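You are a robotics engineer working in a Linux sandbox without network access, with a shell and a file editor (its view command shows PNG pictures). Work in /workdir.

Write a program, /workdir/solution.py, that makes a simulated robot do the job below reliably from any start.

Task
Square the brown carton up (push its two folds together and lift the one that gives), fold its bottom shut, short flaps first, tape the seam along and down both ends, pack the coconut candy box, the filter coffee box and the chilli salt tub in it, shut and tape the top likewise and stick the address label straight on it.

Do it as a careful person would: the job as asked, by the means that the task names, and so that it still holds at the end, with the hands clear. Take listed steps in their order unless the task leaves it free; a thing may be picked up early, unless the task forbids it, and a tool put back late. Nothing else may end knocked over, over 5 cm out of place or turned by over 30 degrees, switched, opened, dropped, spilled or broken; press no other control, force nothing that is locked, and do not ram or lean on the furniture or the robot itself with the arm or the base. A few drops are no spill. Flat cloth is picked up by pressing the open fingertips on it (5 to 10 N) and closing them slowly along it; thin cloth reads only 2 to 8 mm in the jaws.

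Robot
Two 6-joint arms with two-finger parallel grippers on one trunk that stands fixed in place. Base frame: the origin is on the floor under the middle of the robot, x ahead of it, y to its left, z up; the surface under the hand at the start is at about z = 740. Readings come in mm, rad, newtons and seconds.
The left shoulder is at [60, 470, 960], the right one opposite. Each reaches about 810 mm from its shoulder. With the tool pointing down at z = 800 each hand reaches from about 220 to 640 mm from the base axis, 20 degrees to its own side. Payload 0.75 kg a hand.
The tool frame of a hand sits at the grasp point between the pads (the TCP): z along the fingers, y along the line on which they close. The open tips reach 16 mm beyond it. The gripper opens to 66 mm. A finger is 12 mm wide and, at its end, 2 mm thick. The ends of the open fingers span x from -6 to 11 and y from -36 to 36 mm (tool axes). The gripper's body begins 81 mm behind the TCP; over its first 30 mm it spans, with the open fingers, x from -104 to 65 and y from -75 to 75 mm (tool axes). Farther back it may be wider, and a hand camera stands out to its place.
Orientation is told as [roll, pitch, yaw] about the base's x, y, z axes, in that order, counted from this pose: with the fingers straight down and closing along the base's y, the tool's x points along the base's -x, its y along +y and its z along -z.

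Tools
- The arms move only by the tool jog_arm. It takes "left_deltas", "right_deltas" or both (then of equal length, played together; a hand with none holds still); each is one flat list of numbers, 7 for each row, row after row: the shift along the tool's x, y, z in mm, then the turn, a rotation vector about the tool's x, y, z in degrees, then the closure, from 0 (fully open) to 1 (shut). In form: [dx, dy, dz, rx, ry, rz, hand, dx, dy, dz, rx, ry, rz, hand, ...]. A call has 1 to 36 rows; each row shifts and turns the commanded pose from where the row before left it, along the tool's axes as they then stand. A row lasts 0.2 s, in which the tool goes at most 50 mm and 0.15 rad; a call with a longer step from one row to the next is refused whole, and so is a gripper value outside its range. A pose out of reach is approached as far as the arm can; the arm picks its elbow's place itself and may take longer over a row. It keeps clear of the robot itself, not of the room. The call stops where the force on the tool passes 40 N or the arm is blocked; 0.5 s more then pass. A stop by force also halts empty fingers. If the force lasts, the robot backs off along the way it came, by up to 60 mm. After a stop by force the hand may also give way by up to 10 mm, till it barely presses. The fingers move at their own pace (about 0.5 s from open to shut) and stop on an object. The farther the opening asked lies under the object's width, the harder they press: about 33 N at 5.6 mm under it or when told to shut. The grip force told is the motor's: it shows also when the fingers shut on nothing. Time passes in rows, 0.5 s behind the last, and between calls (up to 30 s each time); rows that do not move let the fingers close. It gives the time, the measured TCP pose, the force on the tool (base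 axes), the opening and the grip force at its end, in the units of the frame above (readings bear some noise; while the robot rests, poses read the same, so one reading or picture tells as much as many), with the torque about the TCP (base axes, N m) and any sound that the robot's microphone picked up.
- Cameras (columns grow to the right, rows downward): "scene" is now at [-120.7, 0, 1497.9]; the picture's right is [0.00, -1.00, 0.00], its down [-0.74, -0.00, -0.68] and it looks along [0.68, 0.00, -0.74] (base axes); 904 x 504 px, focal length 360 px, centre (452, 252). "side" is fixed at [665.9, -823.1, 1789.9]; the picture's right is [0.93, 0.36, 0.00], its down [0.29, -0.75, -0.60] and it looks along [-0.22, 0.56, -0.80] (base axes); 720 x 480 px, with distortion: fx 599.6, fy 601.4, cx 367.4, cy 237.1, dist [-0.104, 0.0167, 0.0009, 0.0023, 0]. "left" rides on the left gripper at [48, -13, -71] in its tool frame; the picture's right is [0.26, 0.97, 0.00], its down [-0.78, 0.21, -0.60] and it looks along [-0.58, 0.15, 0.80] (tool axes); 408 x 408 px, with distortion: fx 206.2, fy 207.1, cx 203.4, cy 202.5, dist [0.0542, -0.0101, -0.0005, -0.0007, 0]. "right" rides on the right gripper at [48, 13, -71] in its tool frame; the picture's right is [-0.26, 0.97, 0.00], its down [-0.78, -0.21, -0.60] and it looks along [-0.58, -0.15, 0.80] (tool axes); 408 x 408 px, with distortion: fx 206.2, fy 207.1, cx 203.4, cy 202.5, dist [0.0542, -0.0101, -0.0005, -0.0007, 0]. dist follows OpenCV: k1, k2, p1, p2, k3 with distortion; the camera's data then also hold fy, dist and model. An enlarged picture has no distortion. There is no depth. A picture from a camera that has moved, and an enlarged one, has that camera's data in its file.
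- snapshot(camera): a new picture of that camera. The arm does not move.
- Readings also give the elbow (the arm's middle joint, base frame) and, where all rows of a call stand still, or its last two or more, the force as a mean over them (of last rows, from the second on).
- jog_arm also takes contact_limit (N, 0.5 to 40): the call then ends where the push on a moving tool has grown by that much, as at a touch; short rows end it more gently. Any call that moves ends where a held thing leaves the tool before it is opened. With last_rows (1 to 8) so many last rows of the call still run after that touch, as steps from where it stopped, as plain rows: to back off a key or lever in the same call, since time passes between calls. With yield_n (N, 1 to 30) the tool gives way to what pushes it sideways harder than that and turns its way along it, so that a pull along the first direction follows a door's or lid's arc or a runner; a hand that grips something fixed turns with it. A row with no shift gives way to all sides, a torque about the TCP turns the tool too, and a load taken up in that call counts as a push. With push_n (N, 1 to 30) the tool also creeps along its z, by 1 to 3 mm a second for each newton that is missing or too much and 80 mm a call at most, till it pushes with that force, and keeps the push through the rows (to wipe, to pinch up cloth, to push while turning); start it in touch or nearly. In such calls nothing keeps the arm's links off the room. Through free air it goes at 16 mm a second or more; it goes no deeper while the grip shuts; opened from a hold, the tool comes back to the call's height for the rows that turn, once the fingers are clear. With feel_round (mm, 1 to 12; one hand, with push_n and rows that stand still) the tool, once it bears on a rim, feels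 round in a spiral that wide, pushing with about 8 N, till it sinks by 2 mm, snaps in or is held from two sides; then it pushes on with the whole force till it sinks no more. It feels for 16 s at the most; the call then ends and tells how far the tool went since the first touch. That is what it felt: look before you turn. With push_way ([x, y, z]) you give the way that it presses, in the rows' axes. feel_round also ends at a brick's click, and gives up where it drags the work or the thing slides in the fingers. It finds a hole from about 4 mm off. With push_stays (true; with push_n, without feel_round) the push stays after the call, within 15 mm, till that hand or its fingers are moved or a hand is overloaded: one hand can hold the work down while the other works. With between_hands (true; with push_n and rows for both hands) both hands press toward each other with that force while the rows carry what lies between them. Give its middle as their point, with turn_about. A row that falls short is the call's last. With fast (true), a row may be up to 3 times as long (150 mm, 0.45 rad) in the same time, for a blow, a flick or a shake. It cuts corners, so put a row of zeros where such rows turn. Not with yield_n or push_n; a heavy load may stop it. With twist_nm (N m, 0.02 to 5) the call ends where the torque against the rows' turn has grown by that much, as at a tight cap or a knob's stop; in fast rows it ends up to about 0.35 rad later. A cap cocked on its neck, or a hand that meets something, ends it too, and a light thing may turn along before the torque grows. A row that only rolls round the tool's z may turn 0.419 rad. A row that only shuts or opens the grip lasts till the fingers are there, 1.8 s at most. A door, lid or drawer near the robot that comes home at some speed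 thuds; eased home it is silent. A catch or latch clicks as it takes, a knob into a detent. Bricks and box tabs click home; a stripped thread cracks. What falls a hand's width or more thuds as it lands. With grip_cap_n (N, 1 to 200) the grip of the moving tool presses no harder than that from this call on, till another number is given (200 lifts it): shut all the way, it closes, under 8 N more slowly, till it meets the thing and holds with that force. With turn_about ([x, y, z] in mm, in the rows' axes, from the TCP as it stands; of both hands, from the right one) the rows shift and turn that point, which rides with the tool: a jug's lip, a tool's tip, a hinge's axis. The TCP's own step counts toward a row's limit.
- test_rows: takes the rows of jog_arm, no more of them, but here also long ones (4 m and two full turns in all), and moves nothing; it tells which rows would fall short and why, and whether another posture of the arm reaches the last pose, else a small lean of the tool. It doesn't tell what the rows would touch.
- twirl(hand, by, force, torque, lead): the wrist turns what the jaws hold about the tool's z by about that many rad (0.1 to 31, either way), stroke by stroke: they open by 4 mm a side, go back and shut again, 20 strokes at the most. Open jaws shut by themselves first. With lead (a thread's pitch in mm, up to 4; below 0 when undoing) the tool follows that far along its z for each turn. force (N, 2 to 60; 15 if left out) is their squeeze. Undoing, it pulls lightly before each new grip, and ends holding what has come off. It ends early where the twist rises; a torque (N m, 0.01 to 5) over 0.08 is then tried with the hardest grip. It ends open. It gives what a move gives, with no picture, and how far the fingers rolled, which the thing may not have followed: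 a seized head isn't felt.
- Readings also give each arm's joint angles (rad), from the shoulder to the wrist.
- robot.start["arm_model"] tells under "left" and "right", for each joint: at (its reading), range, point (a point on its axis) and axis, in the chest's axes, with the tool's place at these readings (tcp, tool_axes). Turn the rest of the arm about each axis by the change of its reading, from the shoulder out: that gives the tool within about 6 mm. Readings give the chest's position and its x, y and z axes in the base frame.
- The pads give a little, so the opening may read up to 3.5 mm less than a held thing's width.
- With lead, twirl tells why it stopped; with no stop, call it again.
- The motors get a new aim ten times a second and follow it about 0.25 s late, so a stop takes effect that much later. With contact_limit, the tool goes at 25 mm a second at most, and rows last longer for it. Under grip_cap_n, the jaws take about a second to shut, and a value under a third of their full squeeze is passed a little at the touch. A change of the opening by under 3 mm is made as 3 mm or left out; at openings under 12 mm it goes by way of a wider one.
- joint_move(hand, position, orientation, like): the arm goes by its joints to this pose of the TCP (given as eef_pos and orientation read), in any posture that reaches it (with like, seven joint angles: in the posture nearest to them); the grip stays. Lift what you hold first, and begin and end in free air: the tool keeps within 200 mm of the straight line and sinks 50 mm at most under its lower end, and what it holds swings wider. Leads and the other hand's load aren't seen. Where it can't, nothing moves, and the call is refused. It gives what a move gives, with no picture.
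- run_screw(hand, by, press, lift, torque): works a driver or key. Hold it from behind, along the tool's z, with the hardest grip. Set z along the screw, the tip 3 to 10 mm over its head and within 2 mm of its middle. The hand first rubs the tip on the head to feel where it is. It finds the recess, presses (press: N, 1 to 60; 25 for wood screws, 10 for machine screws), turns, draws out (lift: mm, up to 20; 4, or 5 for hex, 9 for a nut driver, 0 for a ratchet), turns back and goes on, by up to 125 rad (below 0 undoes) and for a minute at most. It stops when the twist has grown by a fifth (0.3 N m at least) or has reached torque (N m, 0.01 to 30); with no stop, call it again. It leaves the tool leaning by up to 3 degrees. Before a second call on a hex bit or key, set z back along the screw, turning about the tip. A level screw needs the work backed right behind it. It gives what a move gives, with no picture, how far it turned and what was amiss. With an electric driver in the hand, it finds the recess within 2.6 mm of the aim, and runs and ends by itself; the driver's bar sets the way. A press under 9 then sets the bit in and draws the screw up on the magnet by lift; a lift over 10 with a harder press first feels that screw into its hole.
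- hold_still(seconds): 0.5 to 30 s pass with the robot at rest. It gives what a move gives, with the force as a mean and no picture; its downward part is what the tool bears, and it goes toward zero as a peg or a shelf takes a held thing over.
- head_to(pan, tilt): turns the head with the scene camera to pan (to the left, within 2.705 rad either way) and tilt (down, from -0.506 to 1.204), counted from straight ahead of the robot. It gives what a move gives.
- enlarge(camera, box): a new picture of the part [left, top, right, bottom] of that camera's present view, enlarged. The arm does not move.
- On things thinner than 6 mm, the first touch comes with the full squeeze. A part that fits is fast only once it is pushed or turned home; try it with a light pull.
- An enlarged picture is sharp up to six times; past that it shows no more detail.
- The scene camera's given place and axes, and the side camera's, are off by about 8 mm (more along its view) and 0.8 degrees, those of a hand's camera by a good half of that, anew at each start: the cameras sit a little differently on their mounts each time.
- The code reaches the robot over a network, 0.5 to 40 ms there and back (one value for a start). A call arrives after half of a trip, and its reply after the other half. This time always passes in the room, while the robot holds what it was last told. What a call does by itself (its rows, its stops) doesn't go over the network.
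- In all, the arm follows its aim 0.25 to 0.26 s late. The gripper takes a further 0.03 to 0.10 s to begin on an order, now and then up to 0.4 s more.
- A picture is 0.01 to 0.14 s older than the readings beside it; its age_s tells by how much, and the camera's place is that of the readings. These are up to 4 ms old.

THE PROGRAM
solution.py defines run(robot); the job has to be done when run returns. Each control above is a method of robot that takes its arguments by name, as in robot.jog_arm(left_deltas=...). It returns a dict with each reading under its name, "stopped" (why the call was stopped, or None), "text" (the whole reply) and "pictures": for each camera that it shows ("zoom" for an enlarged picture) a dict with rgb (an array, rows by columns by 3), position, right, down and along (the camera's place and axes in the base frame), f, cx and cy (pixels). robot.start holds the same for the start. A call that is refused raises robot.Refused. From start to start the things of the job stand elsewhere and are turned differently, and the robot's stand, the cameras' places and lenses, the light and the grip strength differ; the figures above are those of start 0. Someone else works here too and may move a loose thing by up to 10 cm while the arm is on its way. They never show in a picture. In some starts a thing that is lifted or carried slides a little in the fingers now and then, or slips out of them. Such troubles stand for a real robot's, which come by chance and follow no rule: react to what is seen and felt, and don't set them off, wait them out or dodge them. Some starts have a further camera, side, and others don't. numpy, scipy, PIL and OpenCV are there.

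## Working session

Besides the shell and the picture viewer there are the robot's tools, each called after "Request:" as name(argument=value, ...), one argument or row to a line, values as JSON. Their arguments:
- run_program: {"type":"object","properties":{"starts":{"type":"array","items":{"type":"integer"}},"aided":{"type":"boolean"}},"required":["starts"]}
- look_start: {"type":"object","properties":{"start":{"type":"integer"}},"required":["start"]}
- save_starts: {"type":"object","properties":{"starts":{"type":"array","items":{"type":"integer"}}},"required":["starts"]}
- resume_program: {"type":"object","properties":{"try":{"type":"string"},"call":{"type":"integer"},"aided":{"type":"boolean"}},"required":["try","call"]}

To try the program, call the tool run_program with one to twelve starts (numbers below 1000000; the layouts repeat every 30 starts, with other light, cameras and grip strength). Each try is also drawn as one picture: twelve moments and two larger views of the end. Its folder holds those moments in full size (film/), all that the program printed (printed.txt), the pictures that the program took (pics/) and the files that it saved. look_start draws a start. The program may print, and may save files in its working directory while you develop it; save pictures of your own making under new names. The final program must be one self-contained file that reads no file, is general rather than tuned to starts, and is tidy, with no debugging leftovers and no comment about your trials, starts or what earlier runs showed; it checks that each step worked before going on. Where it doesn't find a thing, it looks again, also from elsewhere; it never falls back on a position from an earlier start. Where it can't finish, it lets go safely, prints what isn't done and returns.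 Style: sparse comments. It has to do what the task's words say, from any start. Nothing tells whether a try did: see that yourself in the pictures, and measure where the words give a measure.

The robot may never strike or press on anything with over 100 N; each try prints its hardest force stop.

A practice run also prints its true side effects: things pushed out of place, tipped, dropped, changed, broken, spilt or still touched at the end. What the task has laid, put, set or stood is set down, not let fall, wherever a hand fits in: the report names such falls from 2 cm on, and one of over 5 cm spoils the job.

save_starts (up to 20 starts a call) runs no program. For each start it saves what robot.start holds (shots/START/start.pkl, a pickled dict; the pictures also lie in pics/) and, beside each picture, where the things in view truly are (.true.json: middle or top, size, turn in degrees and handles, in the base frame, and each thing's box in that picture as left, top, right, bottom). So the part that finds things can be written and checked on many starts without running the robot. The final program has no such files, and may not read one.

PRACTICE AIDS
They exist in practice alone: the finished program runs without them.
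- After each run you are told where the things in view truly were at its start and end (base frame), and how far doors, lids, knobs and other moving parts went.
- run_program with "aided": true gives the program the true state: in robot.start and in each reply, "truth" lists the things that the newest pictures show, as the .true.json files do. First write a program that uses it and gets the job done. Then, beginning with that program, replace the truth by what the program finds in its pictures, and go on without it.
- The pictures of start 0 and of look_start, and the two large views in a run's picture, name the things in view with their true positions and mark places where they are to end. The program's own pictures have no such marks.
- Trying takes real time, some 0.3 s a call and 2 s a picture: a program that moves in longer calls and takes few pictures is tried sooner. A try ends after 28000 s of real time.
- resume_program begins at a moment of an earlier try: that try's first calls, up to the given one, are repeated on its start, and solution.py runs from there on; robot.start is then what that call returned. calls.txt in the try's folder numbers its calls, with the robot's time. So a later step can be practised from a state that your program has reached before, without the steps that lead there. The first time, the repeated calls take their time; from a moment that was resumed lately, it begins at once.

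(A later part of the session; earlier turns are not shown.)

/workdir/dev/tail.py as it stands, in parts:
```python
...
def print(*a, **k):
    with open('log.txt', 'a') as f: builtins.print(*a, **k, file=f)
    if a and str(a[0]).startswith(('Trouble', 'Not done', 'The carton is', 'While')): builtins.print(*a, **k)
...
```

```bash
cd /workdir && cat src/b_robot.py src/f_close.py
```

```text
# ---------------------------------------------------------------- motion

class Way(namedtuple('Way', 'P R gap F', defaults=(None, None, None, ZERO))):
    """A waypoint: place of the working point, tool axes, opening and force to exert."""

    def moved(self, shift):
        return self._replace(P=self.P + shift)

    def backed(self, by):
        return self.moved(-by * self.R[:, 2])

    def pushing(self, force):
        return self._replace(F=force)

    def opened(self, gap):
        return self._replace(gap=gap)

    def after(self, last):
        return Way(*(old if new is None else new for new, old in zip(self, last)))

    def towards(self, end, rows):
        turn = rotvec(self.R.T @ end.R)
        return [Way(self.P + (end.P - self.P) * u, self.R @ rot(turn * u), end.gap, self.F + (end.F - self.F) * u)
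                for u in np.arange(1, rows + 1) / rows]


def raised(ways, by):
    return [way.moved(Z * by) for way in ways]


class Arm:
    """One arm, in calibrated coordinates: `zero` is what its joint readings lack, `mount` what its base's place lacks."""

    def __init__(self, rig, side, reply):
        self.rig, self.side = rig, side
        self.outward = Y if side == 'left' else -Y
        self.zero, self.mount, self.sense = np.zeros(6), ZERO, np.zeros(6)
        self.point, self.load = TIP, (ZERO, ZERO)
        self.goal, self.held = Way(gap=OPEN), None
        self.table_colour = find_table_colour(reply['pictures'][side]['rgb'])
        self.read(reply)
        self.resync()

    def read(self, reply):
        self.motors = np.delete(vec(*reply[self.side + '_joint angles']), 2) * JOINT_SIGN[self.side]
        self.told = (vec(*reply[self.side + '_eef_pos']),
                     Rotation.from_euler('xyz', reply[self.side + '_orientation']).as_matrix() @ DOWN)
        self.gap = reply[self.side + '_grip_width']

    def way_at(self, q):
        p, R = chain(self.side, q)[:2]
        return Way(p + self.mount + R @ self.point, R, self.goal.gap)

    def tcp(self, way):
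        return way.P - way.R @ self.point - self.mount, way.R

    @property
    def now(self):
        return self.way_at(self.motors + self.zero)

    def resync(self):
        self.sent, self.plan, self.goal = self.told, self.motors + self.zero, self.now

    def work_with(self, point):
        self.goal = self.goal.moved(self.goal.R @ (point - self.point))
        self.point = point

    def rows_to(self, start, end, step, turn):
        shift = max(norm(end.P - start.P), norm(end.P - start.P - (end.R - start.R) @ self.point))
        angle, force = norm(rotvec(start.R.T @ end.R)), norm(end.F - start.F)
        return max(1, math.ceil(max(shift / step, angle / turn, force / min(4, .4 * step))))

    def room(self, q, ways):
        """The least room (rad) that the joints keep on the way from q through the waypoints."""
        least, last = 1, self.way_at(q)
        for way in ways:
            way = way.after(last)
            for w in last.towards(way, self.rows_to(last, way, 20, .07)):
                following = nearest_posture(self.side, *self.tcp(w), q)
                if following is None:
                    return -9
                least = min(least, (following - LOW).min(), (HIGH - following).min(), .7 - np.abs(following - q).max())
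                q = following
            last = way
        return least

    def best_posture(self, ways):
        options = [(self.room(q, ways), q) for q in postures(self.side, *self.tcp(ways[0]))]
        return max(options, key=lambda o: min(o[0], .3) + .02 * (o[1][4] > 0), default=(-9, None))

    def joints(self, way, q):
        q = nearest_posture(self.side, *self.tcp(way), q)
        if q is None or (q < LOW - .03).any() or (q > HIGH).any():
            raise Failed(f'the {self.side} arm cannot reach {way.P.round()}')
        return q

    def row(self, way):
        """The next jog row; its aim leads the waypoint by what the soft joints will yield."""
        q = self.joints(way, self.plan)
        self.sense = np.clip(self.sense + (q - self.plan) / .01, -1, 1)
        self.plan, self.goal = q, way
        effort = torques(self.side, q, self.point, way.F) + torques(self.side, q, *self.load)
        p, R = chain(self.side, q - self.zero - lag(self.side, q, self.sense) + effort / STIFFNESS)[:2]
        p0, R0 = self.sent
        shift, turn = R0.T @ (p - p0), rotvec(R0.T @ R)
        shift, turn = shift / max(1, norm(shift) / 49.5), turn / max(1, norm(turn) / .148)
        self.sent = p0 + R0 @ shift, R0 @ rot(turn)
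        return [float(v) for v in (*shift, *turn / DEG, 1 - way.gap / OPEN)]

    def look(self):
        """A picture of the hand's camera, placed by the calibrated joints."""
        picture = self.rig.call('enlarge', camera=self.side, box=[0, 0, 408, 408])['pictures']['zoom']
        sight = Sight(picture, np.zeros(6), self.table_colour)
        (p, R), now = self.told, self.now
        turn = now.R @ R.T
        sight.origin, sight.axes = now.P - now.R @ self.point + turn @ (sight.origin - p), sight.axes @ turn.T
        return sight

    def go(self, *ways, **options):
        self.rig.play({self: ways}, **options)

    def shift(self, by, **options):
        self.go(Way(self.goal.P + by), **options)

    def grip(self, gap, **options):
        self.held = None
        self.go(self.goal.opened(gap), hold=3, **options)

    def mind(self, name):
        """From now on, notice if the fingers close further."""
        self.held = name, self.gap - 8

    def check_hold(self):
        if self.held and self.gap < self.held[1]:
            (name, _), self.held = self.held, None
            raise Failed(f'the {name} has slipped out of the fingers')

    def jump(self, q, splits=2):
        """Go to a posture by the joints, in halves if the whole move is refused."""
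        p, R = chain(self.side, q - self.zero)[:2]
        try:
            reply = self.rig.call('joint_move', hand=self.side, position=p.tolist(),
                                  orientation=Rotation.from_matrix(R @ DOWN).as_euler('xyz').tolist(),
                                  like=np.insert((q - self.zero) * JOINT_SIGN[self.side], 2, 0).tolist())
        except Failed:
            print('refused', self.side, self.plan, q, splits)  # DEV
            if not splits:
                raise
            self.jump((self.plan + q) / 2, splits - 1)
            return self.jump(q, splits - 1)
        if reply['stopped']:
            self.resync()
            raise Failed(f'the {self.side} arm was stopped: {reply["stopped"]}')
        self.sense = np.clip(self.sense + (q - self.plan) / .01, -1, 1)
        self.sent, self.plan, self.goal = (p, R), q, self.way_at(q)

    @property
    def parked(self):
        return np.abs(self.plan[:3] - PARKED).max() < .05

    def withdraw(self):
        """Stop pressing, draw the empty hand back and up, and park it."""
        self.load = ZERO, ZERO
        self.work_with(TIP)
        if self.parked:
            return
        here = self.now
        for back, up in ((30, 110), (60, 50), (80, 0), (0, 40)):
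            way = here.backed(back).moved(Z * up)
            if self.room(self.plan, [here, way]) > 0:
                self.go(here, way, step=20)
                break
        else:
            self.rig.call('jog_arm', **{self.side + '_deltas': [0, 0, -20, 0, 0, 0, 1 - here.gap / OPEN] * 4})
            self.resync()
        self.park()

    def park(self):
        if not self.parked:
            self.jump(np.r_[PARKED, self.plan[3:]])

    def enter(self, ways):
        """Come from the parking place to the first waypoint, in a posture that can follow the others."""
        room, q = self.best_posture(ways)
        if room < 0:
            raise Failed(f'the {self.side} arm has no way through {[w.P.round().tolist() for w in ways]}')
        self.park()
        self.jump(np.r_[PARKED, q[3:]])
        self.jump(q)
        self.go(ways[0])


class Rig:
    """Both arms and the cameras."""

    def __init__(self, robot):
        self.robot = robot
        self.left, self.right = self.arms = [Arm(self, side, robot.start) for side in ('left', 'right')]
        self.camera_error = np.zeros(6)
        self.wide = self.table_colour = None

    def call(self, tool, **arguments):
        try:
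            reply = getattr(self.robot, tool)(**arguments)
        except self.robot.Refused as refusal:
            raise Failed(f'{tool} was refused: {refusal}') from None
        if 'left_eef_pos' in reply:
            for arm in self.arms:
                arm.read(reply)
        return reply

    def wait(self, seconds):
        self.call('hold_still', seconds=seconds)

    def play(self, paths, step=34, turn=.12, hold=0, **options):
        """Move the arms through equally many waypoints each, at most `step` and `turn` a row."""
        arms, rows = list(paths), []
        last, qs = [arm.goal for arm in arms], [arm.plan for arm in arms]
        for ends in zip(*paths.values()):
            ends = [way.after(old) for way, old in zip(ends, last)]
            count = max(arm.rows_to(old, way, step, turn) for arm, old, way in zip(arms, last, ends))
            for ways in zip(*[old.towards(way, count) for old, way in zip(last, ends)]):
                following = [arm.joints(way, q) for arm, way, q in zip(arms, ways, qs)]
                parts = 1 + int(np.abs(np.subtract(following, qs)).max() / .22)
                rows += zip(*[old.towards(way, parts) for old, way in zip(last, ways)])
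                last, qs = ways, following
        rows += [rows[-1]] * hold
        for _ in range(4 + len(rows) // 36):
            reply = self.call('jog_arm', **options, **{
                arm.side + '_deltas': [v for ways in rows[:36] for v in arm.row(ways[i])] for i, arm in enumerate(arms)})
            stop = reply['stopped'] or 'as far as the arm can' in reply['text'] and 'a pose is out of reach'
            lost = stop and 'left the tool' in stop
            if lost and any(arm.held for arm in arms):
                self.wait(1)
            for arm in arms * bool(stop):
                arm.resync()
            for arm in arms:
                arm.check_hold()
            done = lost and re.search(r'row (\d+)', stop)
            if stop and not done:
                break
            rows = rows[min(int(done.group(1)), len(rows) - 1) if stop else 36:]
            if not rows:
                return
        raise Failed(stop)

    def settle(self, *arms, widest=math.inf):
        """Let the pressing hands go on until they bear on something with just their force, or are pried that far open."""
        for _ in range(8):
            misses = [unit(arm.goal.F) * ((arm.now.P - arm.goal.P) @ unit(arm.goal.F)) for arm in arms]
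            if max(map(norm, misses)) < 1.5 or any(arm.gap > widest for arm in arms):
                break
            self.play({arm: [arm.goal.moved(miss)] for arm, miss in zip(arms, misses)})

    def both(self, *pairs, **options):
        self.play(dict(zip(self.arms, zip(*pairs))), **options)

    def enter(self, pairs):
        for arm, ways in zip(self.arms, zip(*pairs)):
            arm.enter(ways)

    def park(self):
        for arm in self.arms:
            arm.park()

    def withdraw(self):
        for arm in self.arms:
            arm.withdraw()

    def face(self, pan, tilt):
        self.call('head_to', pan=pan, tilt=tilt)
        self.wide = Sight(self.call('snapshot', camera='scene')['pictures']['scene'], self.camera_error)

    def look(self, P, height):
        """An enlarged scene picture about a place, `height` mm high there."""
        wide = self.wide
        rows, columns = wide.rgb.shape[:2]
        half = vec(columns / rows, 1) * height * wide.scale(P) / 2
        u = wide.project(P)
        box = np.r_[np.maximum(u - half, 0), np.minimum(u + half, (columns, rows))]
        picture = self.call('enlarge', camera='scene', box=[int(v) for v in box])['pictures']['zoom']
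        return Sight(picture, self.camera_error, self.table_colour)


# ---------------------------------------------------------------- folding the flaps

LID = LONG_HINGE + BOARD
SHORT_DOWN, CREASED, LONG_DOWN = (0, 55, 0, 55), (0, 55, 0, 90), (70, 90, 70, 90)


def on_flap(box, out, angle, radius, aside=ZERO):
    """A point on the outside of the upper flap whose wall faces `out`."""
    hinge = out * vec(HALF_WIDTH, HALF_LENGTH, 0) + Z * (LONG_HINGE if out[0] else SHORT_HINGE)
    return box.at(*hinge + (Z * cos(angle) - out * sin(angle)) * radius + (out * cos(angle) + Z * sin(angle)) * BOARD + aside)


def fold_short_flaps(job):
    rig, box = job.rig, job.box

    def pair(angle, radius, force=0):
        dip = 20 + max(0, angle - 20) / 4
        return tuple(Way(on_flap(box, Y * s, angle, radius), box.R @ aimed(-90 * s, dip), 60,
                         box.R @ vec(0, s * cos(angle), sin(angle)) * -force) for s in (1, -1))

    fold = [pair(0, 62), pair(20, 62, 3), pair(40, 62, 3), pair(60, 50, 3), pair(80, 50, 3), pair(100, 50, 3)]
    rig.enter([pair(-45, 95), pair(-15, 65)] + fold)
    unmoved(job, STRAIGHT)
    rig.both(pair(-15, 65))
    rig.both(*fold, step=12)
    rig.wait(3)
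    print('shorts', lags(job), truth_box(job))  # DEV
    short = max(arm.now.P[2] - arm.goal.P[2] for arm in rig.arms)
    rig.both(pair(70, 50), pair(30, 62), pair(-20, 80), step=20)
    if short > 12:
        raise Failed('the short flaps did not go down')


def crease(job):
    """Pinch the right short flap against its wall, so that it stays level by itself."""
    right, box = job.right, job.box

    def way(lean, depth, inside, gap=OPEN):
        R = box.R @ frame(vec(0, sin(lean), -cos(lean)), -X)
        return Way(box.at(0, inside - HALF_LENGTH - 1, SHORT_HINGE - depth), R, gap)

    down = [way(5, -95, 25), way(5, -45, 25), way(5, 0, 22), way(15, 20, 20), way(20, 32, 16, 60)]
    right.enter(down)
    unmoved(job, SHORT_DOWN)
    right.go(*down[1:], step=14)
    right.go(way(20, 32, 12, 40), way(20, 32, 12, 18), hold=3)
    job.rig.wait(5)
    print('crease', lags(job), truth_box(job))  # DEV
    pinched = right.gap
    right.go(way(20, 32, 16), hold=2)
    right.go(*down[-2::-1], step=20)
    if pinched > 28:
        raise Failed('the short flap did not crease')


def holding_flaps(box, height=0):
    return Way(box.at(0, 78, LID + height), box.R @ aimed(-90, 30), OPEN)


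def fold_long_flaps(job):
    """The left hand, astride the near flap, keeps the left short flap level until the far flap lies on it."""
    rig, left, right, box = job.rig, job.left, job.right, job.box

    def astride(y, z, gap=56):
        return Way(box.at(-68, y, SHORT_HINGE + z), box.R @ aimed(-90, 25), gap)

    def far(angle, radius, force=0):
        return Way(on_flap(box, X, angle, radius, Y * 20), box.R @ aimed(110, 46), 0,
                   box.R @ vec(cos(angle), 0, sin(angle)) * -force)

    def near(angle, radius, force=0):
        return Way(on_flap(box, -X, angle, radius, Y * 78 + X * OPEN / 2), box.R @ aimed(-90, 30), OPEN,
                   box.R @ vec(-cos(angle), 0, sin(angle)) * -force)

    fold = [(0, 66, 0), (15, 66, 5), (40, 62, 5), (65, 54, 5), (90, 47, 8)]
    right.enter([far(-20, 110), far(-20, 72)] + [far(*f) for f in fold])
    unmoved(job, CREASED)
    pin = astride(76, 0, 40)
    left.go(astride(150, 70), astride(80, 62))
    left.go(astride(76, 0), pin, pin.pushing(-Z * 12), step=12, hold=1)
    print('pin', lags(job), truth_box(job))  # DEV
    right.go(far(-20, 72))
    rig.both(*[(pin.pushing(box.R @ X * force * cos(angle) - Z * 12), far(angle, radius, force))
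               for angle, radius, force in fold], step=12, hold=1)
    print('far', lags(job), truth_box(job))  # DEV
    if right.now.P[2] - right.goal.P[2] > 12:
        right.go(far(40, 66), far(-5, 75), far(-20, 110), step=15)
        left.go(pin, astride(76, 30, 44), astride(78, 66, 44), astride(150, 70), step=15)
        raise Failed('the far long flap did not go down')
    left.go(pin, astride(76, 30, 44), astride(78, 66, 44), step=15)
    job.folded = True
    rig.both(*[(near(angle, radius, force), far(*fold[-1]).pushing(box.R @ X * -force * cos(angle) - Z * 10))
               for angle, radius, force in fold], step=12, hold=1)
    print('near', lags(job), truth_box(job))  # DEV
    left.go(holding_flaps(box).pushing(-Z * 14))
    right.go(far(*fold[-1][:2]), far(60, 70), far(60, 70).moved(vec(0, -140, 50)))
    print('held', lags(job), truth_box(job))  # DEV


def hold_flaps(job):
    """Press both long flaps down from above, unless the left hand is on them already."""
    left = job.left
    if left.parked:
        box = centred(job, LONG_DOWN)
        left.enter([holding_flaps(box, 80).moved(Y * 100), holding_flaps(box, 70), holding_flaps(box)])
        left.go(holding_flaps(box, 70))
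        left.go(holding_flaps(box), holding_flaps(box).pushing(-Z * 14), step=10, hold=1)
    if left.now.P[2] - left.goal.P[2] > 10:
        raise Failed('the long flaps do not lie flat')


def shut(job):
    if not job.folded:
        centred(job, STRAIGHT)
        fold_short_flaps(job)
        see_box(job, SHORT_DOWN)
        crease(job)
        see_box(job, CREASED)
        fold_long_flaps(job)
    hold_flaps(job)
```

```bash
cd /workdir && ls runs | tail -20; cat runs/107_start199/printed.txt; tail -60 runs/107_start199/calls.txt | cut -c1-150; ls runs/107_start199/pics | tail -80 | tr '\n' ' '; cat dev/pics.py
```

```text
106_start13
106_start2
106_start20
106_start26
106_start29
106_start7
107_start194
107_start195
107_start196
107_start197
107_start198
107_start199
107_start200
107_start201
107_start202
107_start203
107_start204
107_start205
108_start199
108_start204
Trouble folding the top shut: the short flap did not crease.
Trouble folding the top shut: the short flap did not crease.
Trouble folding the top shut: the short flap did not crease.
Trouble folding the top shut: the short flap did not crease.
Not done: folding the top shut, taping the top, sticking the label on.
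459 678.5 s head_to
460 678.5 s snapshot
461 679.4 s jog_arm
462 682.4 s jog_arm
463 685.9 s hold_still
464 688.2 s jog_arm
465 688.2 s enlarge
466 689.9 s joint_move
467 692.8 s joint_move
468 694.0 s joint_move
469 695.3 s jog_arm
470 695.3 s enlarge
471 698.2 s jog_arm
472 701.5 s jog_arm
473 707.0 s hold_still
474 708.1 s jog_arm
475 710.4 s jog_arm
476 712.6 s jog_arm
477 714.2 s joint_move
478 716.4 s jog_arm
479 717.6 s joint_move
480 717.6 s enlarge
481 717.8 s enlarge
482 719.2 s head_to
483 719.3 s snapshot
484 719.3 s enlarge
485 720.7 s head_to
486 720.7 s snapshot
487 721.9 s joint_move
488 723.6 s joint_move
489 724.4 s jog_arm
490 727.3 s joint_move
491 728.7 s joint_move
492 729.5 s jog_arm
493 729.5 s enlarge
494 729.7 s enlarge
495 731.2 s head_to
496 731.2 s snapshot
497 731.2 s enlarge
498 732.7 s head_to
499 732.7 s snapshot
500 733.7 s jog_arm
501 736.7 s jog_arm
502 740.2 s hold_still
503 742.5 s jog_arm
504 742.5 s enlarge
505 744.2 s joint_move
506 747.1 s joint_move
507 748.3 s joint_move
508 749.6 s jog_arm
509 749.6 s enlarge
510 752.5 s jog_arm
511 755.8 s jog_arm
512 761.3 s hold_still
513 762.4 s jog_arm
514 764.7 s jog_arm
515 766.9 s jog_arm
516 768.5 s joint_move
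517 770.6 s jog_arm
518 771.8 s joint_move
420_zoom.json 420_zoom.png 428_zoom.json 428_zoom.png 433_zoom.json 433_zoom.png 438_zoom.json 438_zoom.png 449_zoom.json 449_zoom.png 450_zoom.json 450_zoom.png 452_scene.json 452_scene.png 453_zoom.json 453_zoom.png 455_scene.json 455_scene.png 462_zoom.json 462_zoom.png 463_zoom.json 463_zoom.png 465_scene.json 465_scene.png 466_zoom.json 466_zoom.png 468_scene.json 468_scene.png 473_zoom.json 473_zoom.png 478_zoom.json 478_zoom.png 489_zoom.json 489_zoom.png 490_zoom.json 490_zoom.png 492_scene.json 492_scene.png 493_zoom.json 493_zoom.png 495_scene.json 495_scene.png 502_zoom.json 502_zoom.png 503_zoom.json 503_zoom.png 505_scene.json 505_scene.png 506_zoom.json 506_zoom.png 508_scene.json 508_scene.png 513_zoom.json 513_zoom.png 518_zoom.json 518_zoom.png 529_zoom.json 529_zoom.png 530_zoom.json 530_zoom.png 532_scene.json 532_scene.png 533_zoom.json 533_zoom.png 535_scene.json 535_scene.png 542_zoom.json 542_zoom.png 543_zoom.json 543_zoom.png 545_scene.json 545_scene.png 546_zoom.json 546_zoom.png 548_scene.json 548_scene.png 553_zoom.json 553_zoom.png 558_zoom.json 558_zoom.png # python3 dev/pics.py RUN_startN t0 t1 [cols width]: montage of the program's pictures between two robot times
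import sys,glob,json
from PIL import Image, ImageDraw
d='/workdir/runs/'+sys.argv[1]; t0,t1=map(float,sys.argv[2:4]); cols,w=(map(int,sys.argv[4:6]) if len(sys.argv)>4 else (4,400))
ts=[(int(l.split()[0]),float(l.split()[1])) for l in open(d+'/calls.txt') if 'enlarge' in l]
fs=sorted(glob.glob(d+'/pics/*_zoom.png'),key=lambda f:int(f.split('/')[-1].split('_')[0]))
print(len(ts),len(fs))
sel=[(n,t,f) for (n,t),f in zip(ts,fs) if t0<=t<=t1]
h=int(w*.56); out=Image.new('RGB',(cols*w,h*((len(sel)+cols-1)//cols)))
for i,(n,t,f) in enumerate(sel):
    im=Image.open(f).convert('RGB'); im.thumbnail((w,h)); ImageDraw.Draw(im).text((4,4),f'call {n} t {t} {f.split("/")[-1][:4]}',fill='yellow'); out.paste(im,(i%cols*w,i//cols*h))
out.save('/workdir/v/m.png')
```

```bash
cd /workdir && awk '$2>440 && $2<620' runs/107_start199/calls.txt | tr '\n' ';' | cut -c1-3500; python3 dev/pics.py 107_start199 470 600 4 480
```

```text
297 441.5 s jog_arm;298 443.8 s jog_arm;299 445.1 s jog_arm;300 446.6 s jog_arm;301 448.9 s jog_arm;302 450.8 s joint_move;303 450.8 s enlarge;304 451.0 s enlarge;305 451.1 s enlarge;306 451.2 s enlarge;307 451.4 s enlarge;308 454.5 s joint_move;309 456.4 s joint_move;310 457.6 s jog_arm;311 460.2 s jog_arm;312 460.2 s enlarge;313 461.7 s jog_arm;314 462.4 s jog_arm;315 464.8 s jog_arm;316 464.8 s enlarge;317 469.7 s jog_arm;318 469.7 s enlarge;319 472.3 s jog_arm;320 473.8 s jog_arm;321 475.1 s jog_arm;322 478.2 s jog_arm;323 480.4 s jog_arm;324 482.1 s joint_move;325 482.1 s enlarge;326 482.3 s enlarge;327 482.4 s enlarge;328 482.5 s enlarge;329 484.8 s joint_move;330 486.5 s joint_move;331 487.3 s jog_arm;332 490.6 s jog_arm;333 490.7 s enlarge;334 492.4 s jog_arm;335 493.3 s jog_arm;336 495.5 s jog_arm;337 495.5 s enlarge;338 501.4 s jog_arm;339 501.4 s enlarge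;340 504.0 s jog_arm;341 505.5 s jog_arm;342 506.9 s jog_arm;343 509.8 s jog_arm;344 511.8 s jog_arm;345 513.4 s joint_move;346 513.4 s enlarge;347 513.6 s enlarge;348 513.7 s enlarge;349 515.7 s joint_move;350 517.7 s joint_move;351 519.0 s jog_arm;352 523.7 s jog_arm;353 525.8 s jog_arm;354 527.6 s joint_move;355 527.6 s enlarge;356 527.8 s enlarge;357 527.9 s enlarge;358 531.4 s joint_move;359 533.3 s joint_move;360 534.0 s jog_arm;361 537.0 s jog_arm;362 537.0 s enlarge;363 538.5 s jog_arm;364 539.2 s jog_arm;365 541.6 s jog_arm;366 541.6 s enlarge;367 546.7 s jog_arm;368 546.8 s enlarge;369 549.3 s jog_arm;370 551.0 s jog_arm;371 552.3 s jog_arm;372 555.5 s jog_arm;373 557.6 s jog_arm;374 559.2 s joint_move;375 559.2 s enlarge;376 562.2 s joint_move;377 564.0 s joint_move;378 565.2 s jog_arm;379 568.5 s joint_move;380 569.9 s joint_move;381 570.6 s jog_arm;382 570.6 s enlarge;383 571.7 s jog_arm;384 574.6 s jog_arm;385 578.1 s hold_still;386 580.5 s jog_arm;387 580.5 s enlarge;388 582.1 s joint_move;389 585.0 s joint_move;390 586.2 s joint_move;391 586.9 s jog_arm;392 586.9 s enlarge;393 589.8 s jog_arm;394 592.5 s jog_arm;395 598.0 s hold_still;396 599.1 s jog_arm;397 601.5 s jog_arm;398 603.6 s jog_arm;399 605.2 s joint_move;400 607.3 s jog_arm;401 608.5 s joint_move;402 608.5 s enlarge;403 608.8 s enlarge;404 610.3 s head_to;405 610.3 s snapshot;406 610.3 s enlarge;407 611.8 s head_to;408 611.8 s snapshot;409 612.9 s joint_move;410 614.7 s joint_move;411 615.6 s jog_arm;412 618.5 s joint_move;
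119 119
```

View /workdir/v/m.png

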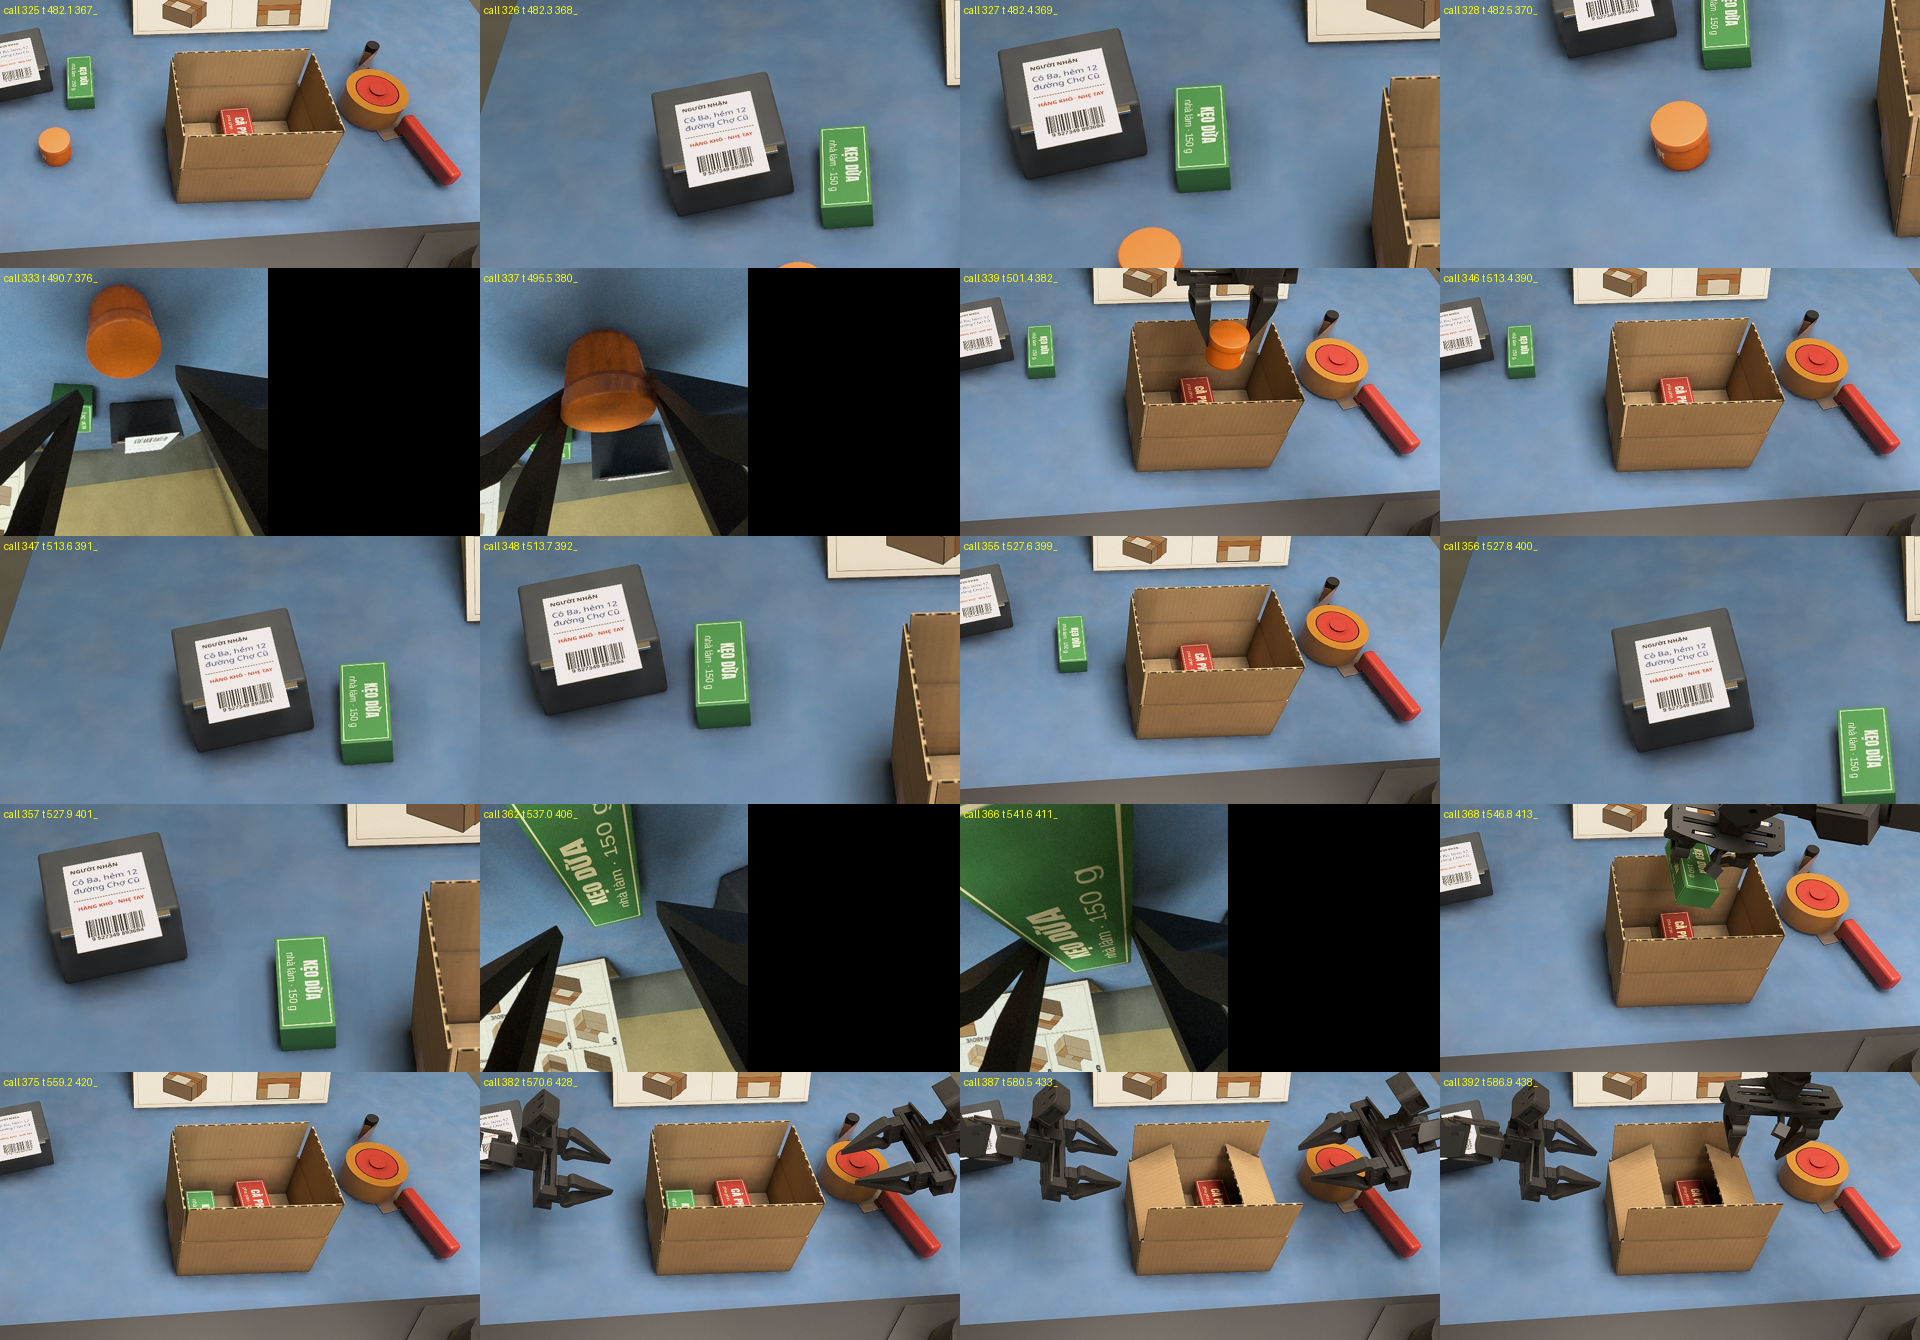

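```bash
cd /workdir && python3 - <<'E'
from PIL import Image
d='runs/107_start199/pics/'
fs=['399_zoom.png','413_zoom.png','420_zoom.png','438_zoom.png']
ims=[Image.open(d+f).convert('RGB') for f in fs]
print([i.size for i in ims])
w,h=ims[0].size
out=Image.new('RGB',(w*2,h*2))
for i,im in enumerate(ims): out.paste(im,(i%2*w,i//2*h))
out.save('v/m.png')
E
grep -n "Good\|CANDY\|COFFEE\|TUB" src/*.py | head -20; grep -n "HALF_\|HINGE\|BOARD" src/a_geom.py src/c_vision.py | head -20; ls runs/107_start199/film
```

```text
[(904, 504), (904, 504), (904, 504), (904, 504)]
src/c_vision.py:24:Good = namedtuple('Good', 'name colour length width height axis')
src/c_vision.py:25:CANDY = Good('coconut candy box', 'green', 110, 50, 34, None)
src/c_vision.py:26:COFFEE = Good('filter coffee box', 'red', 90, 52, 40, None)
src/c_vision.py:27:TUB = Good('chilli salt tub', 'card', 54, 54, 46, 'z')
src/c_vision.py:28:GOODS = CANDY, COFFEE, TUB
src/h_pack.py:9:SLOTS = {CANDY.name: Slot(27, 48, 0, 14, 14), TUB.name: Slot(-49, -10, 180, 0, 0), COFFEE.name: Slot(32, -10, 0, 0, 0)}
src/c_vision.py:6:HALF_LENGTH, HALF_WIDTH, BOARD, FLAP = 110, 80, 3, 80
src/c_vision.py:7:LONG_HINGE, SHORT_HINGE = 51, 47
src/c_vision.py:65:    across = vec(sin(corner), -cos(corner), 0) * HALF_WIDTH
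src/c_vision.py:66:    corners = [across - Y * HALF_LENGTH, across + Y * HALF_LENGTH, Y * HALF_LENGTH - across, -Y * HALF_LENGTH - across]
src/c_vision.py:68:    for i, hinge in enumerate((LONG_HINGE, SHORT_HINGE) * 2):
src/c_vision.py:73:        panels.append(np.vstack([edge + Z * z + out * t for z in (hinge, -hinge) for t in (0, BOARD)]))
src/c_vision.py:77:            panels.append(np.vstack([edge + up * hinge + way * r + face * t for r in (0, FLAP) for t in (0, BOARD)]))
src/c_vision.py:84:    fold = vec(x, y, TABLE + BOARD) + Rz(yaw) @ Y * HALF_LENGTH
src/c_vision.py:85:    centre = fold + R @ vec(0, -HALF_LENGTH - HALF_WIDTH * cos(corner), HALF_WIDTH * sin(corner))
src/c_vision.py:298:        guess = [(*(vec(x, y, 0) + Rz(yaw) @ Y * HALF_WIDTH)[:2], yaw, 2, 0) for yaw in (-50, -25, 0, 25, 50)]
00_0s.png
01_49s.png
02_84s.png
03_138s.png
04_221s.png
05_314s.png
06_485s.png
07_610s.png
08_658s.png
09_678s.png
10_721s.png
11_772s.png
```

View /workdir/v/m.png

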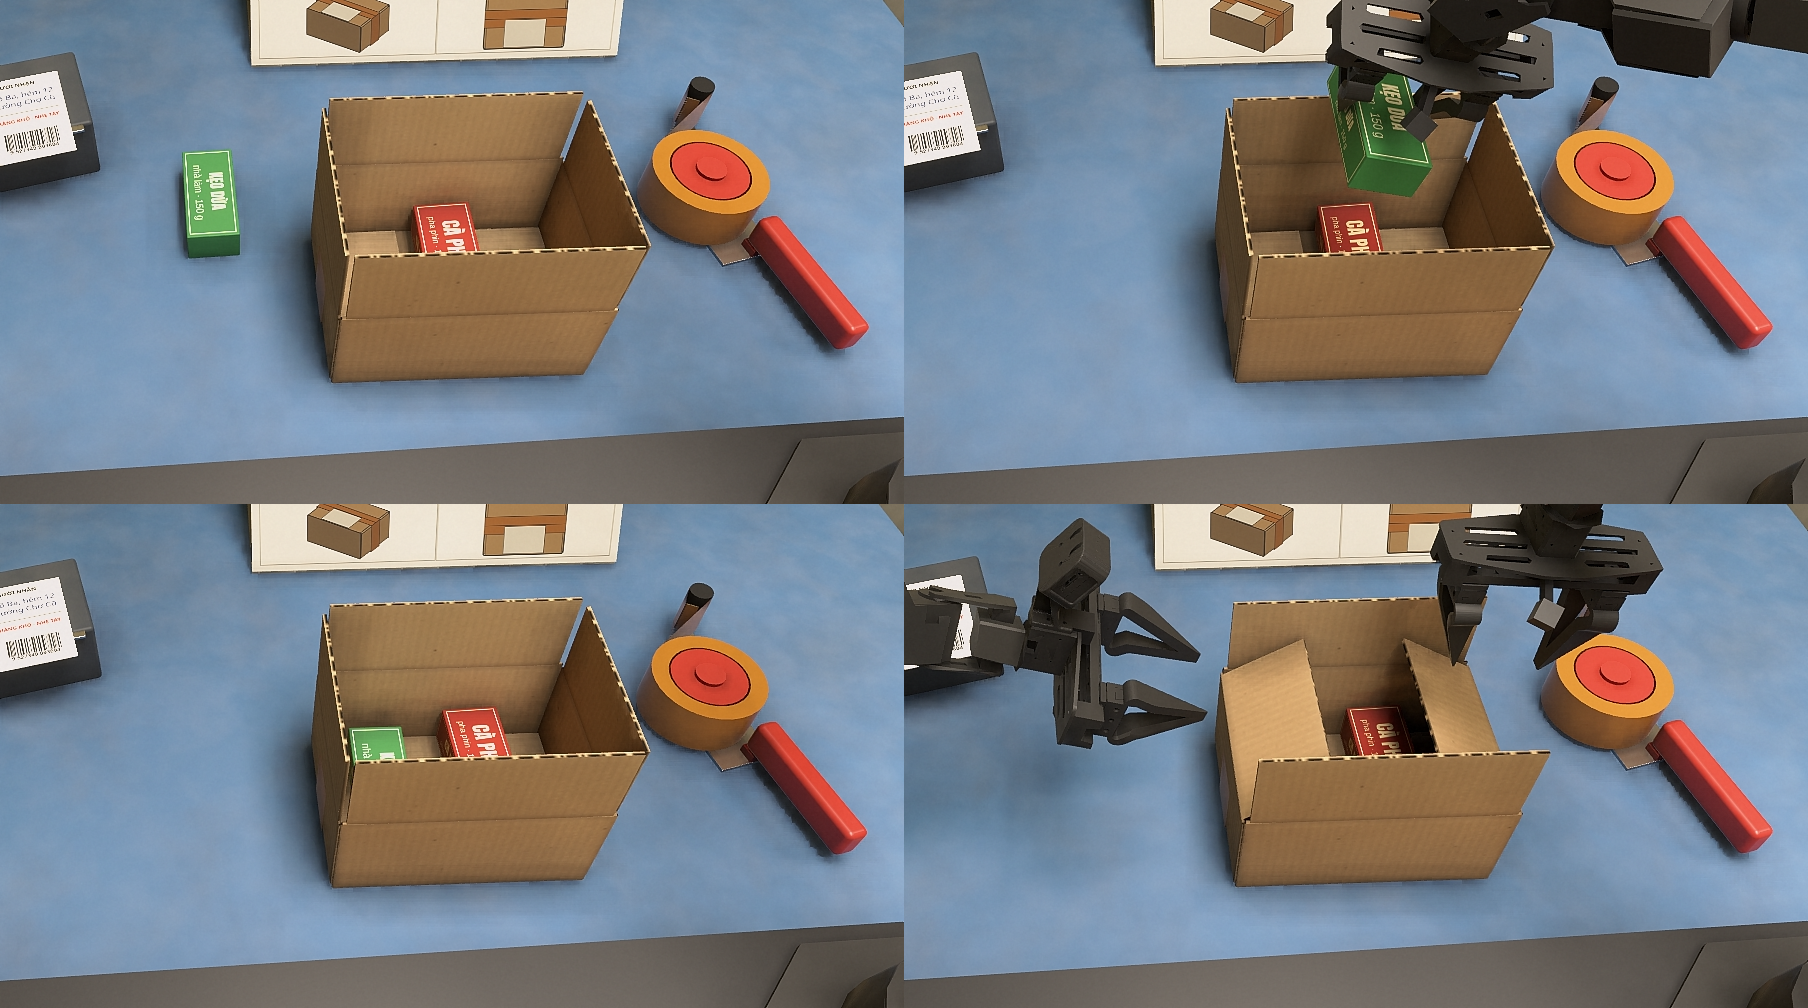

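```bash
cd /workdir && ls runs/107_start199 runs/108_start199; cat dev/ends.py; cat dev/tail.py | head -120
```

```text
runs/107_start199:
calls.txt
film
film.png
pics
printed.txt
solution.py

runs/108_start199:
calls.txt
endc.png
endi.png
film
film.png
log.txt
pics
printed.txt
solution.py
state2.pkl
import sys,glob
from PIL import Image, ImageDraw
run=sys.argv[1]; ds=sorted(glob.glob(f'/workdir/runs/{run}_start*')); W,H=400,224
out=Image.new('RGB',(W*4,H*((len(ds)+3)//4)))
for i,d in enumerate(ds):
    f=sorted(glob.glob(d+'/pics/*_zoom.png'))[-1]; im=Image.open(f).convert('RGB'); im=im.resize((W,H)); ImageDraw.Draw(im).text((4,4),d.split('start')[-1],fill='yellow'); out.paste(im,(i%4*W,i//4*H))
out.save('/workdir/v/ends.png')


# ================================================================ DEV
import pickle, glob, time, traceback
from PIL import Image
np.set_printoptions(linewidth=200, formatter={'float': lambda v: f'{v:.4g}' if abs(v) > .005 else '0'})
TRUTH = {}
LAST = 99
TRIES = 5
_call = Rig.call
def _counted(self, tool, **k):
    self.n = getattr(self, 'n', 0) + 1
    r = _call(self, tool, **k)
    self.t = r.get('time', getattr(self, 't', 0))
    for t in r.get('truth') or []: TRUTH[t['name'].replace('brown carton ', '')] = t
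    if r.get('stopped'): print('STOP', self.n, r['stopped'][:130])
    if 'as far as the arm can' in r.get('text', ''): print('SHORT', self.n, r['text'].split('as far as the arm can')[1][:100])
    for l in r.get('text', '').split('\n'):
        if 'heard' in l.lower(): self.heard = getattr(self, 'heard', []) + [l[7:70]]
    for h in SHOULDER:
        if h + '_wrist_force' in r: getattr(self, h).F = vec(*r[h + '_wrist_force'])
    return r
Rig.call = _counted
def truth(job):
    if 'truth' in job.rig.robot.start: job.rig.call('snapshot', camera='scene')
    return TRUTH
def truth_lying(job):
    T = truth(job)
    if 'brown carton' not in T: return ''
    c = T['brown carton']; return f"| true {c['centre']} {c['yaw'] + 90} tilt {c['tilt']} wall {T['left wall']['now']}"
def truth_box(job):
    T = truth(job)
    if not {'brown carton', 'left wall', 'right wall'} <= set(T): return ''
    c = T['brown carton']; P = (vec(*T['left wall']['centre']) + vec(*T['right wall']['centre'])) / 2
    f = lambda e: [round(T.get(f'{n} {e} flap', {'now': -99})['now']) for n in ('back', 'left', 'front', 'right')]
    return f"| true {P.round()} {wrap(c['yaw'] + 90, 180)} tilt {c['tilt']} wall {T['left wall']['now']} bot {f('bottom')} top {f('top')}"
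def lags(job):
    h = getattr(job.rig, 'heard', []); job.rig.heard = []
    return ' '.join(f"{a.side[0]} {(a.now.P - a.goal.P).round()} F{a.F.round()} w{a.gap:.0f}" for a in job.rig.arms) + (f' {h}' if h else '')
def compare(job):
    T = truth(job); out = []
    for n, p in [(g.name, p) for g, p in job.goods.items()] + [('red tape gun', job.gun_home), ('address label', job.label)]:
        if n in T: out.append(f"{n.split()[1]} {(p.P - T[n]['centre'])[:2].round(1)} {wrap(heading(p.R[:, 0]) - T[n]['yaw'], 90):.1f}")
    print('errors', *out, 'work', job.work)
def shot(job, name, P=None, size=420, side=True):
    P = vec(380, -220, 840) if P is None else P
    Image.fromarray(job.rig.look(P, size).rgb).save(name + 'c.png')
    c = SIDE.get('c')
    if c and side:
        s = Sight(dict(c, rgb=None), np.zeros(6)); u = s.project(P); h = vec(1.5, 1) * size * s.scale(P) / 2
        box = np.r_[np.maximum(u - h, 0), np.minimum(u + h, (720, 480))]
        Image.fromarray(job.rig.call('enlarge', camera='side', box=[int(v) for v in box])['pictures']['zoom']['rgb']).save(name + 'i.png')
SIDE = {}
def plain(v):
    if isinstance(v, Pose): return ('@pose', v.P, v.R)
    if isinstance(v, Way): return ('@way', *v)
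    if isinstance(v, Good): return ('@good', *v)
    if isinstance(v, Sight): return ('@sight', dict(v.picture, rgb=v.rgb[..., :0]))
    if isinstance(v, list): return [plain(x) for x in v]
    if isinstance(v, dict): return {plain(k): plain(x) for k, x in v.items()}
    return v
def unplain(v):
    if isinstance(v, tuple) and v and isinstance(v[0], str):
        if v[0] == '@pose': return Pose(*v[1:])
        if v[0] == '@way': return Way(*v[1:])
        if v[0] == '@good': return Good(*v[1:])
        if v[0] == '@sight': return Sight(v[1], np.zeros(6))
    if isinstance(v, list): return [unplain(x) for x in v]
    if isinstance(v, dict): return {unplain(k): unplain(x) for k, x in v.items()}
    return v
def objs(job): return job, job.rig, job.left, job.right
def mark(job, name):
    job.rig.wait(.5)
    st = [plain({k: v for k, v in o.__dict__.items() if k not in ('rig', 'robot', 'left', 'right', 'arms')}) for o in objs(job)]
    with open('state2.pkl', 'ab') as f: pickle.dump((job.rig.t, np.r_[job.left.motors, job.right.motors], st, TRUTH, SIDE), f)
    print('MARK', name, job.rig.n, 't', round(job.rig.t))
def restore(job):
    import os
    t = job.rig.robot.start['time']; key = np.r_[job.left.motors, job.right.motors]; found = []
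    for fn in sorted(glob.glob('../*_' + os.getcwd().split('_')[-1] + '/state2.pkl'), reverse=True)[:12]:
        with open(fn, 'rb') as f:
            while True:
                try: t1, k1, st, T, S = pickle.load(f)
                except EOFError: break
                found.append((abs(t1 - t) / (300 + t * 2) + np.abs(k1 - key).max(), fn, t1, st, T, S))
    d, fn, t1, st, T, S = min(found, key=lambda o: o[0])
    print('RESTORED', fn, round(d, 3), t1, t)
    if d > .12: raise SystemExit('NOT RESTORED')
    for o, d in zip(objs(job), st): o.__dict__.update({k: v for k, v in unplain(d).items() if k not in ('motors', 'told', 'gap', 'n')})
    job.packed = job.packed or []; TRUTH.update(T); SIDE.update(S); job.rig.wide.correct(job.rig.camera_error)
    job.rig.n = [s['n'] for s in st if 'n' in s][0]
def begin(job):
    robot = job.rig.robot; job.done = 0
    if robot.start['time'] > 0: restore(job)
    elif 'side' in robot.start['pictures']: SIDE['c'] = dict(robot.start['pictures']['side'], rgb=None)
def trouble(job, e):
    print('  FAILED call', job.rig.n, 't', round(job.rig.t), lags(job), truth_box(job), [f'{l.name}:{l.lineno}' for l in traceback.extract_tb(e.__traceback__)[2:5]]); shot(job, f'fail{job.rig.n}')
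import builtins
def print(*a, **k):
    with open('log.txt', 'a') as f: builtins.print(*a, **k, file=f)
    if a and str(a[0]).startswith(('Trouble', 'Not done', 'The carton is', 'While')): builtins.print(*a, **k)
IN_LINE_ = frame(-X, Z)
def truth_gun(job):
    T = truth(job)
    if 'red tape gun' not in T: return None
    g = T['red tape gun']; C = vec(*g['centre']); H = vec(*g['handles'][0]); R1 = job.right.now.R @ IN_LINE_ if C[2] > 800 else Rz(g['yaw'])
    def res(w):
        R = rot(w) @ R1; hx = math.hypot(R[0, 0], R[1, 0])
        return np.r_[(R @ vec(-93.2, -17, 0) - (H - C)) / .5, (math.acos(np.clip(R[2, 2], -1, 1)) / DEG - g['tilt']) / .4, hx * wrap(heading(R[:, 0]) - g['yaw']) / .4, w / .3]
    return Pose(C, rot(least_squares(res, np.ones(3) * .01).x) @ R1)
def gun_rel(job):
    G = truth_gun(job)
    if G is None: return ''
    w = job.right.now; p = w.P - w.R @ job.right.point
    return f'| true roller in tool {(w.R.T @ (G.at(140, -50, 0) - p)).round(1)} turn {(rotvec(w.R.T @ G.R @ IN_LINE_.T) / DEG).round(1)}'
def roller(job):
    G = truth_gun(job); T = TRUTH
    if G is None: return lags(job)
    c = T['brown carton']; R = Rz(wrap(c['yaw'] + 90, 180)); P = (vec(*T['left wall']['centre']) + vec(*T['right wall']['centre'])) / 2
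    h = getattr(job.rig, 'heard', []); job.rig.heard = []; M = R.T @ G.R
```

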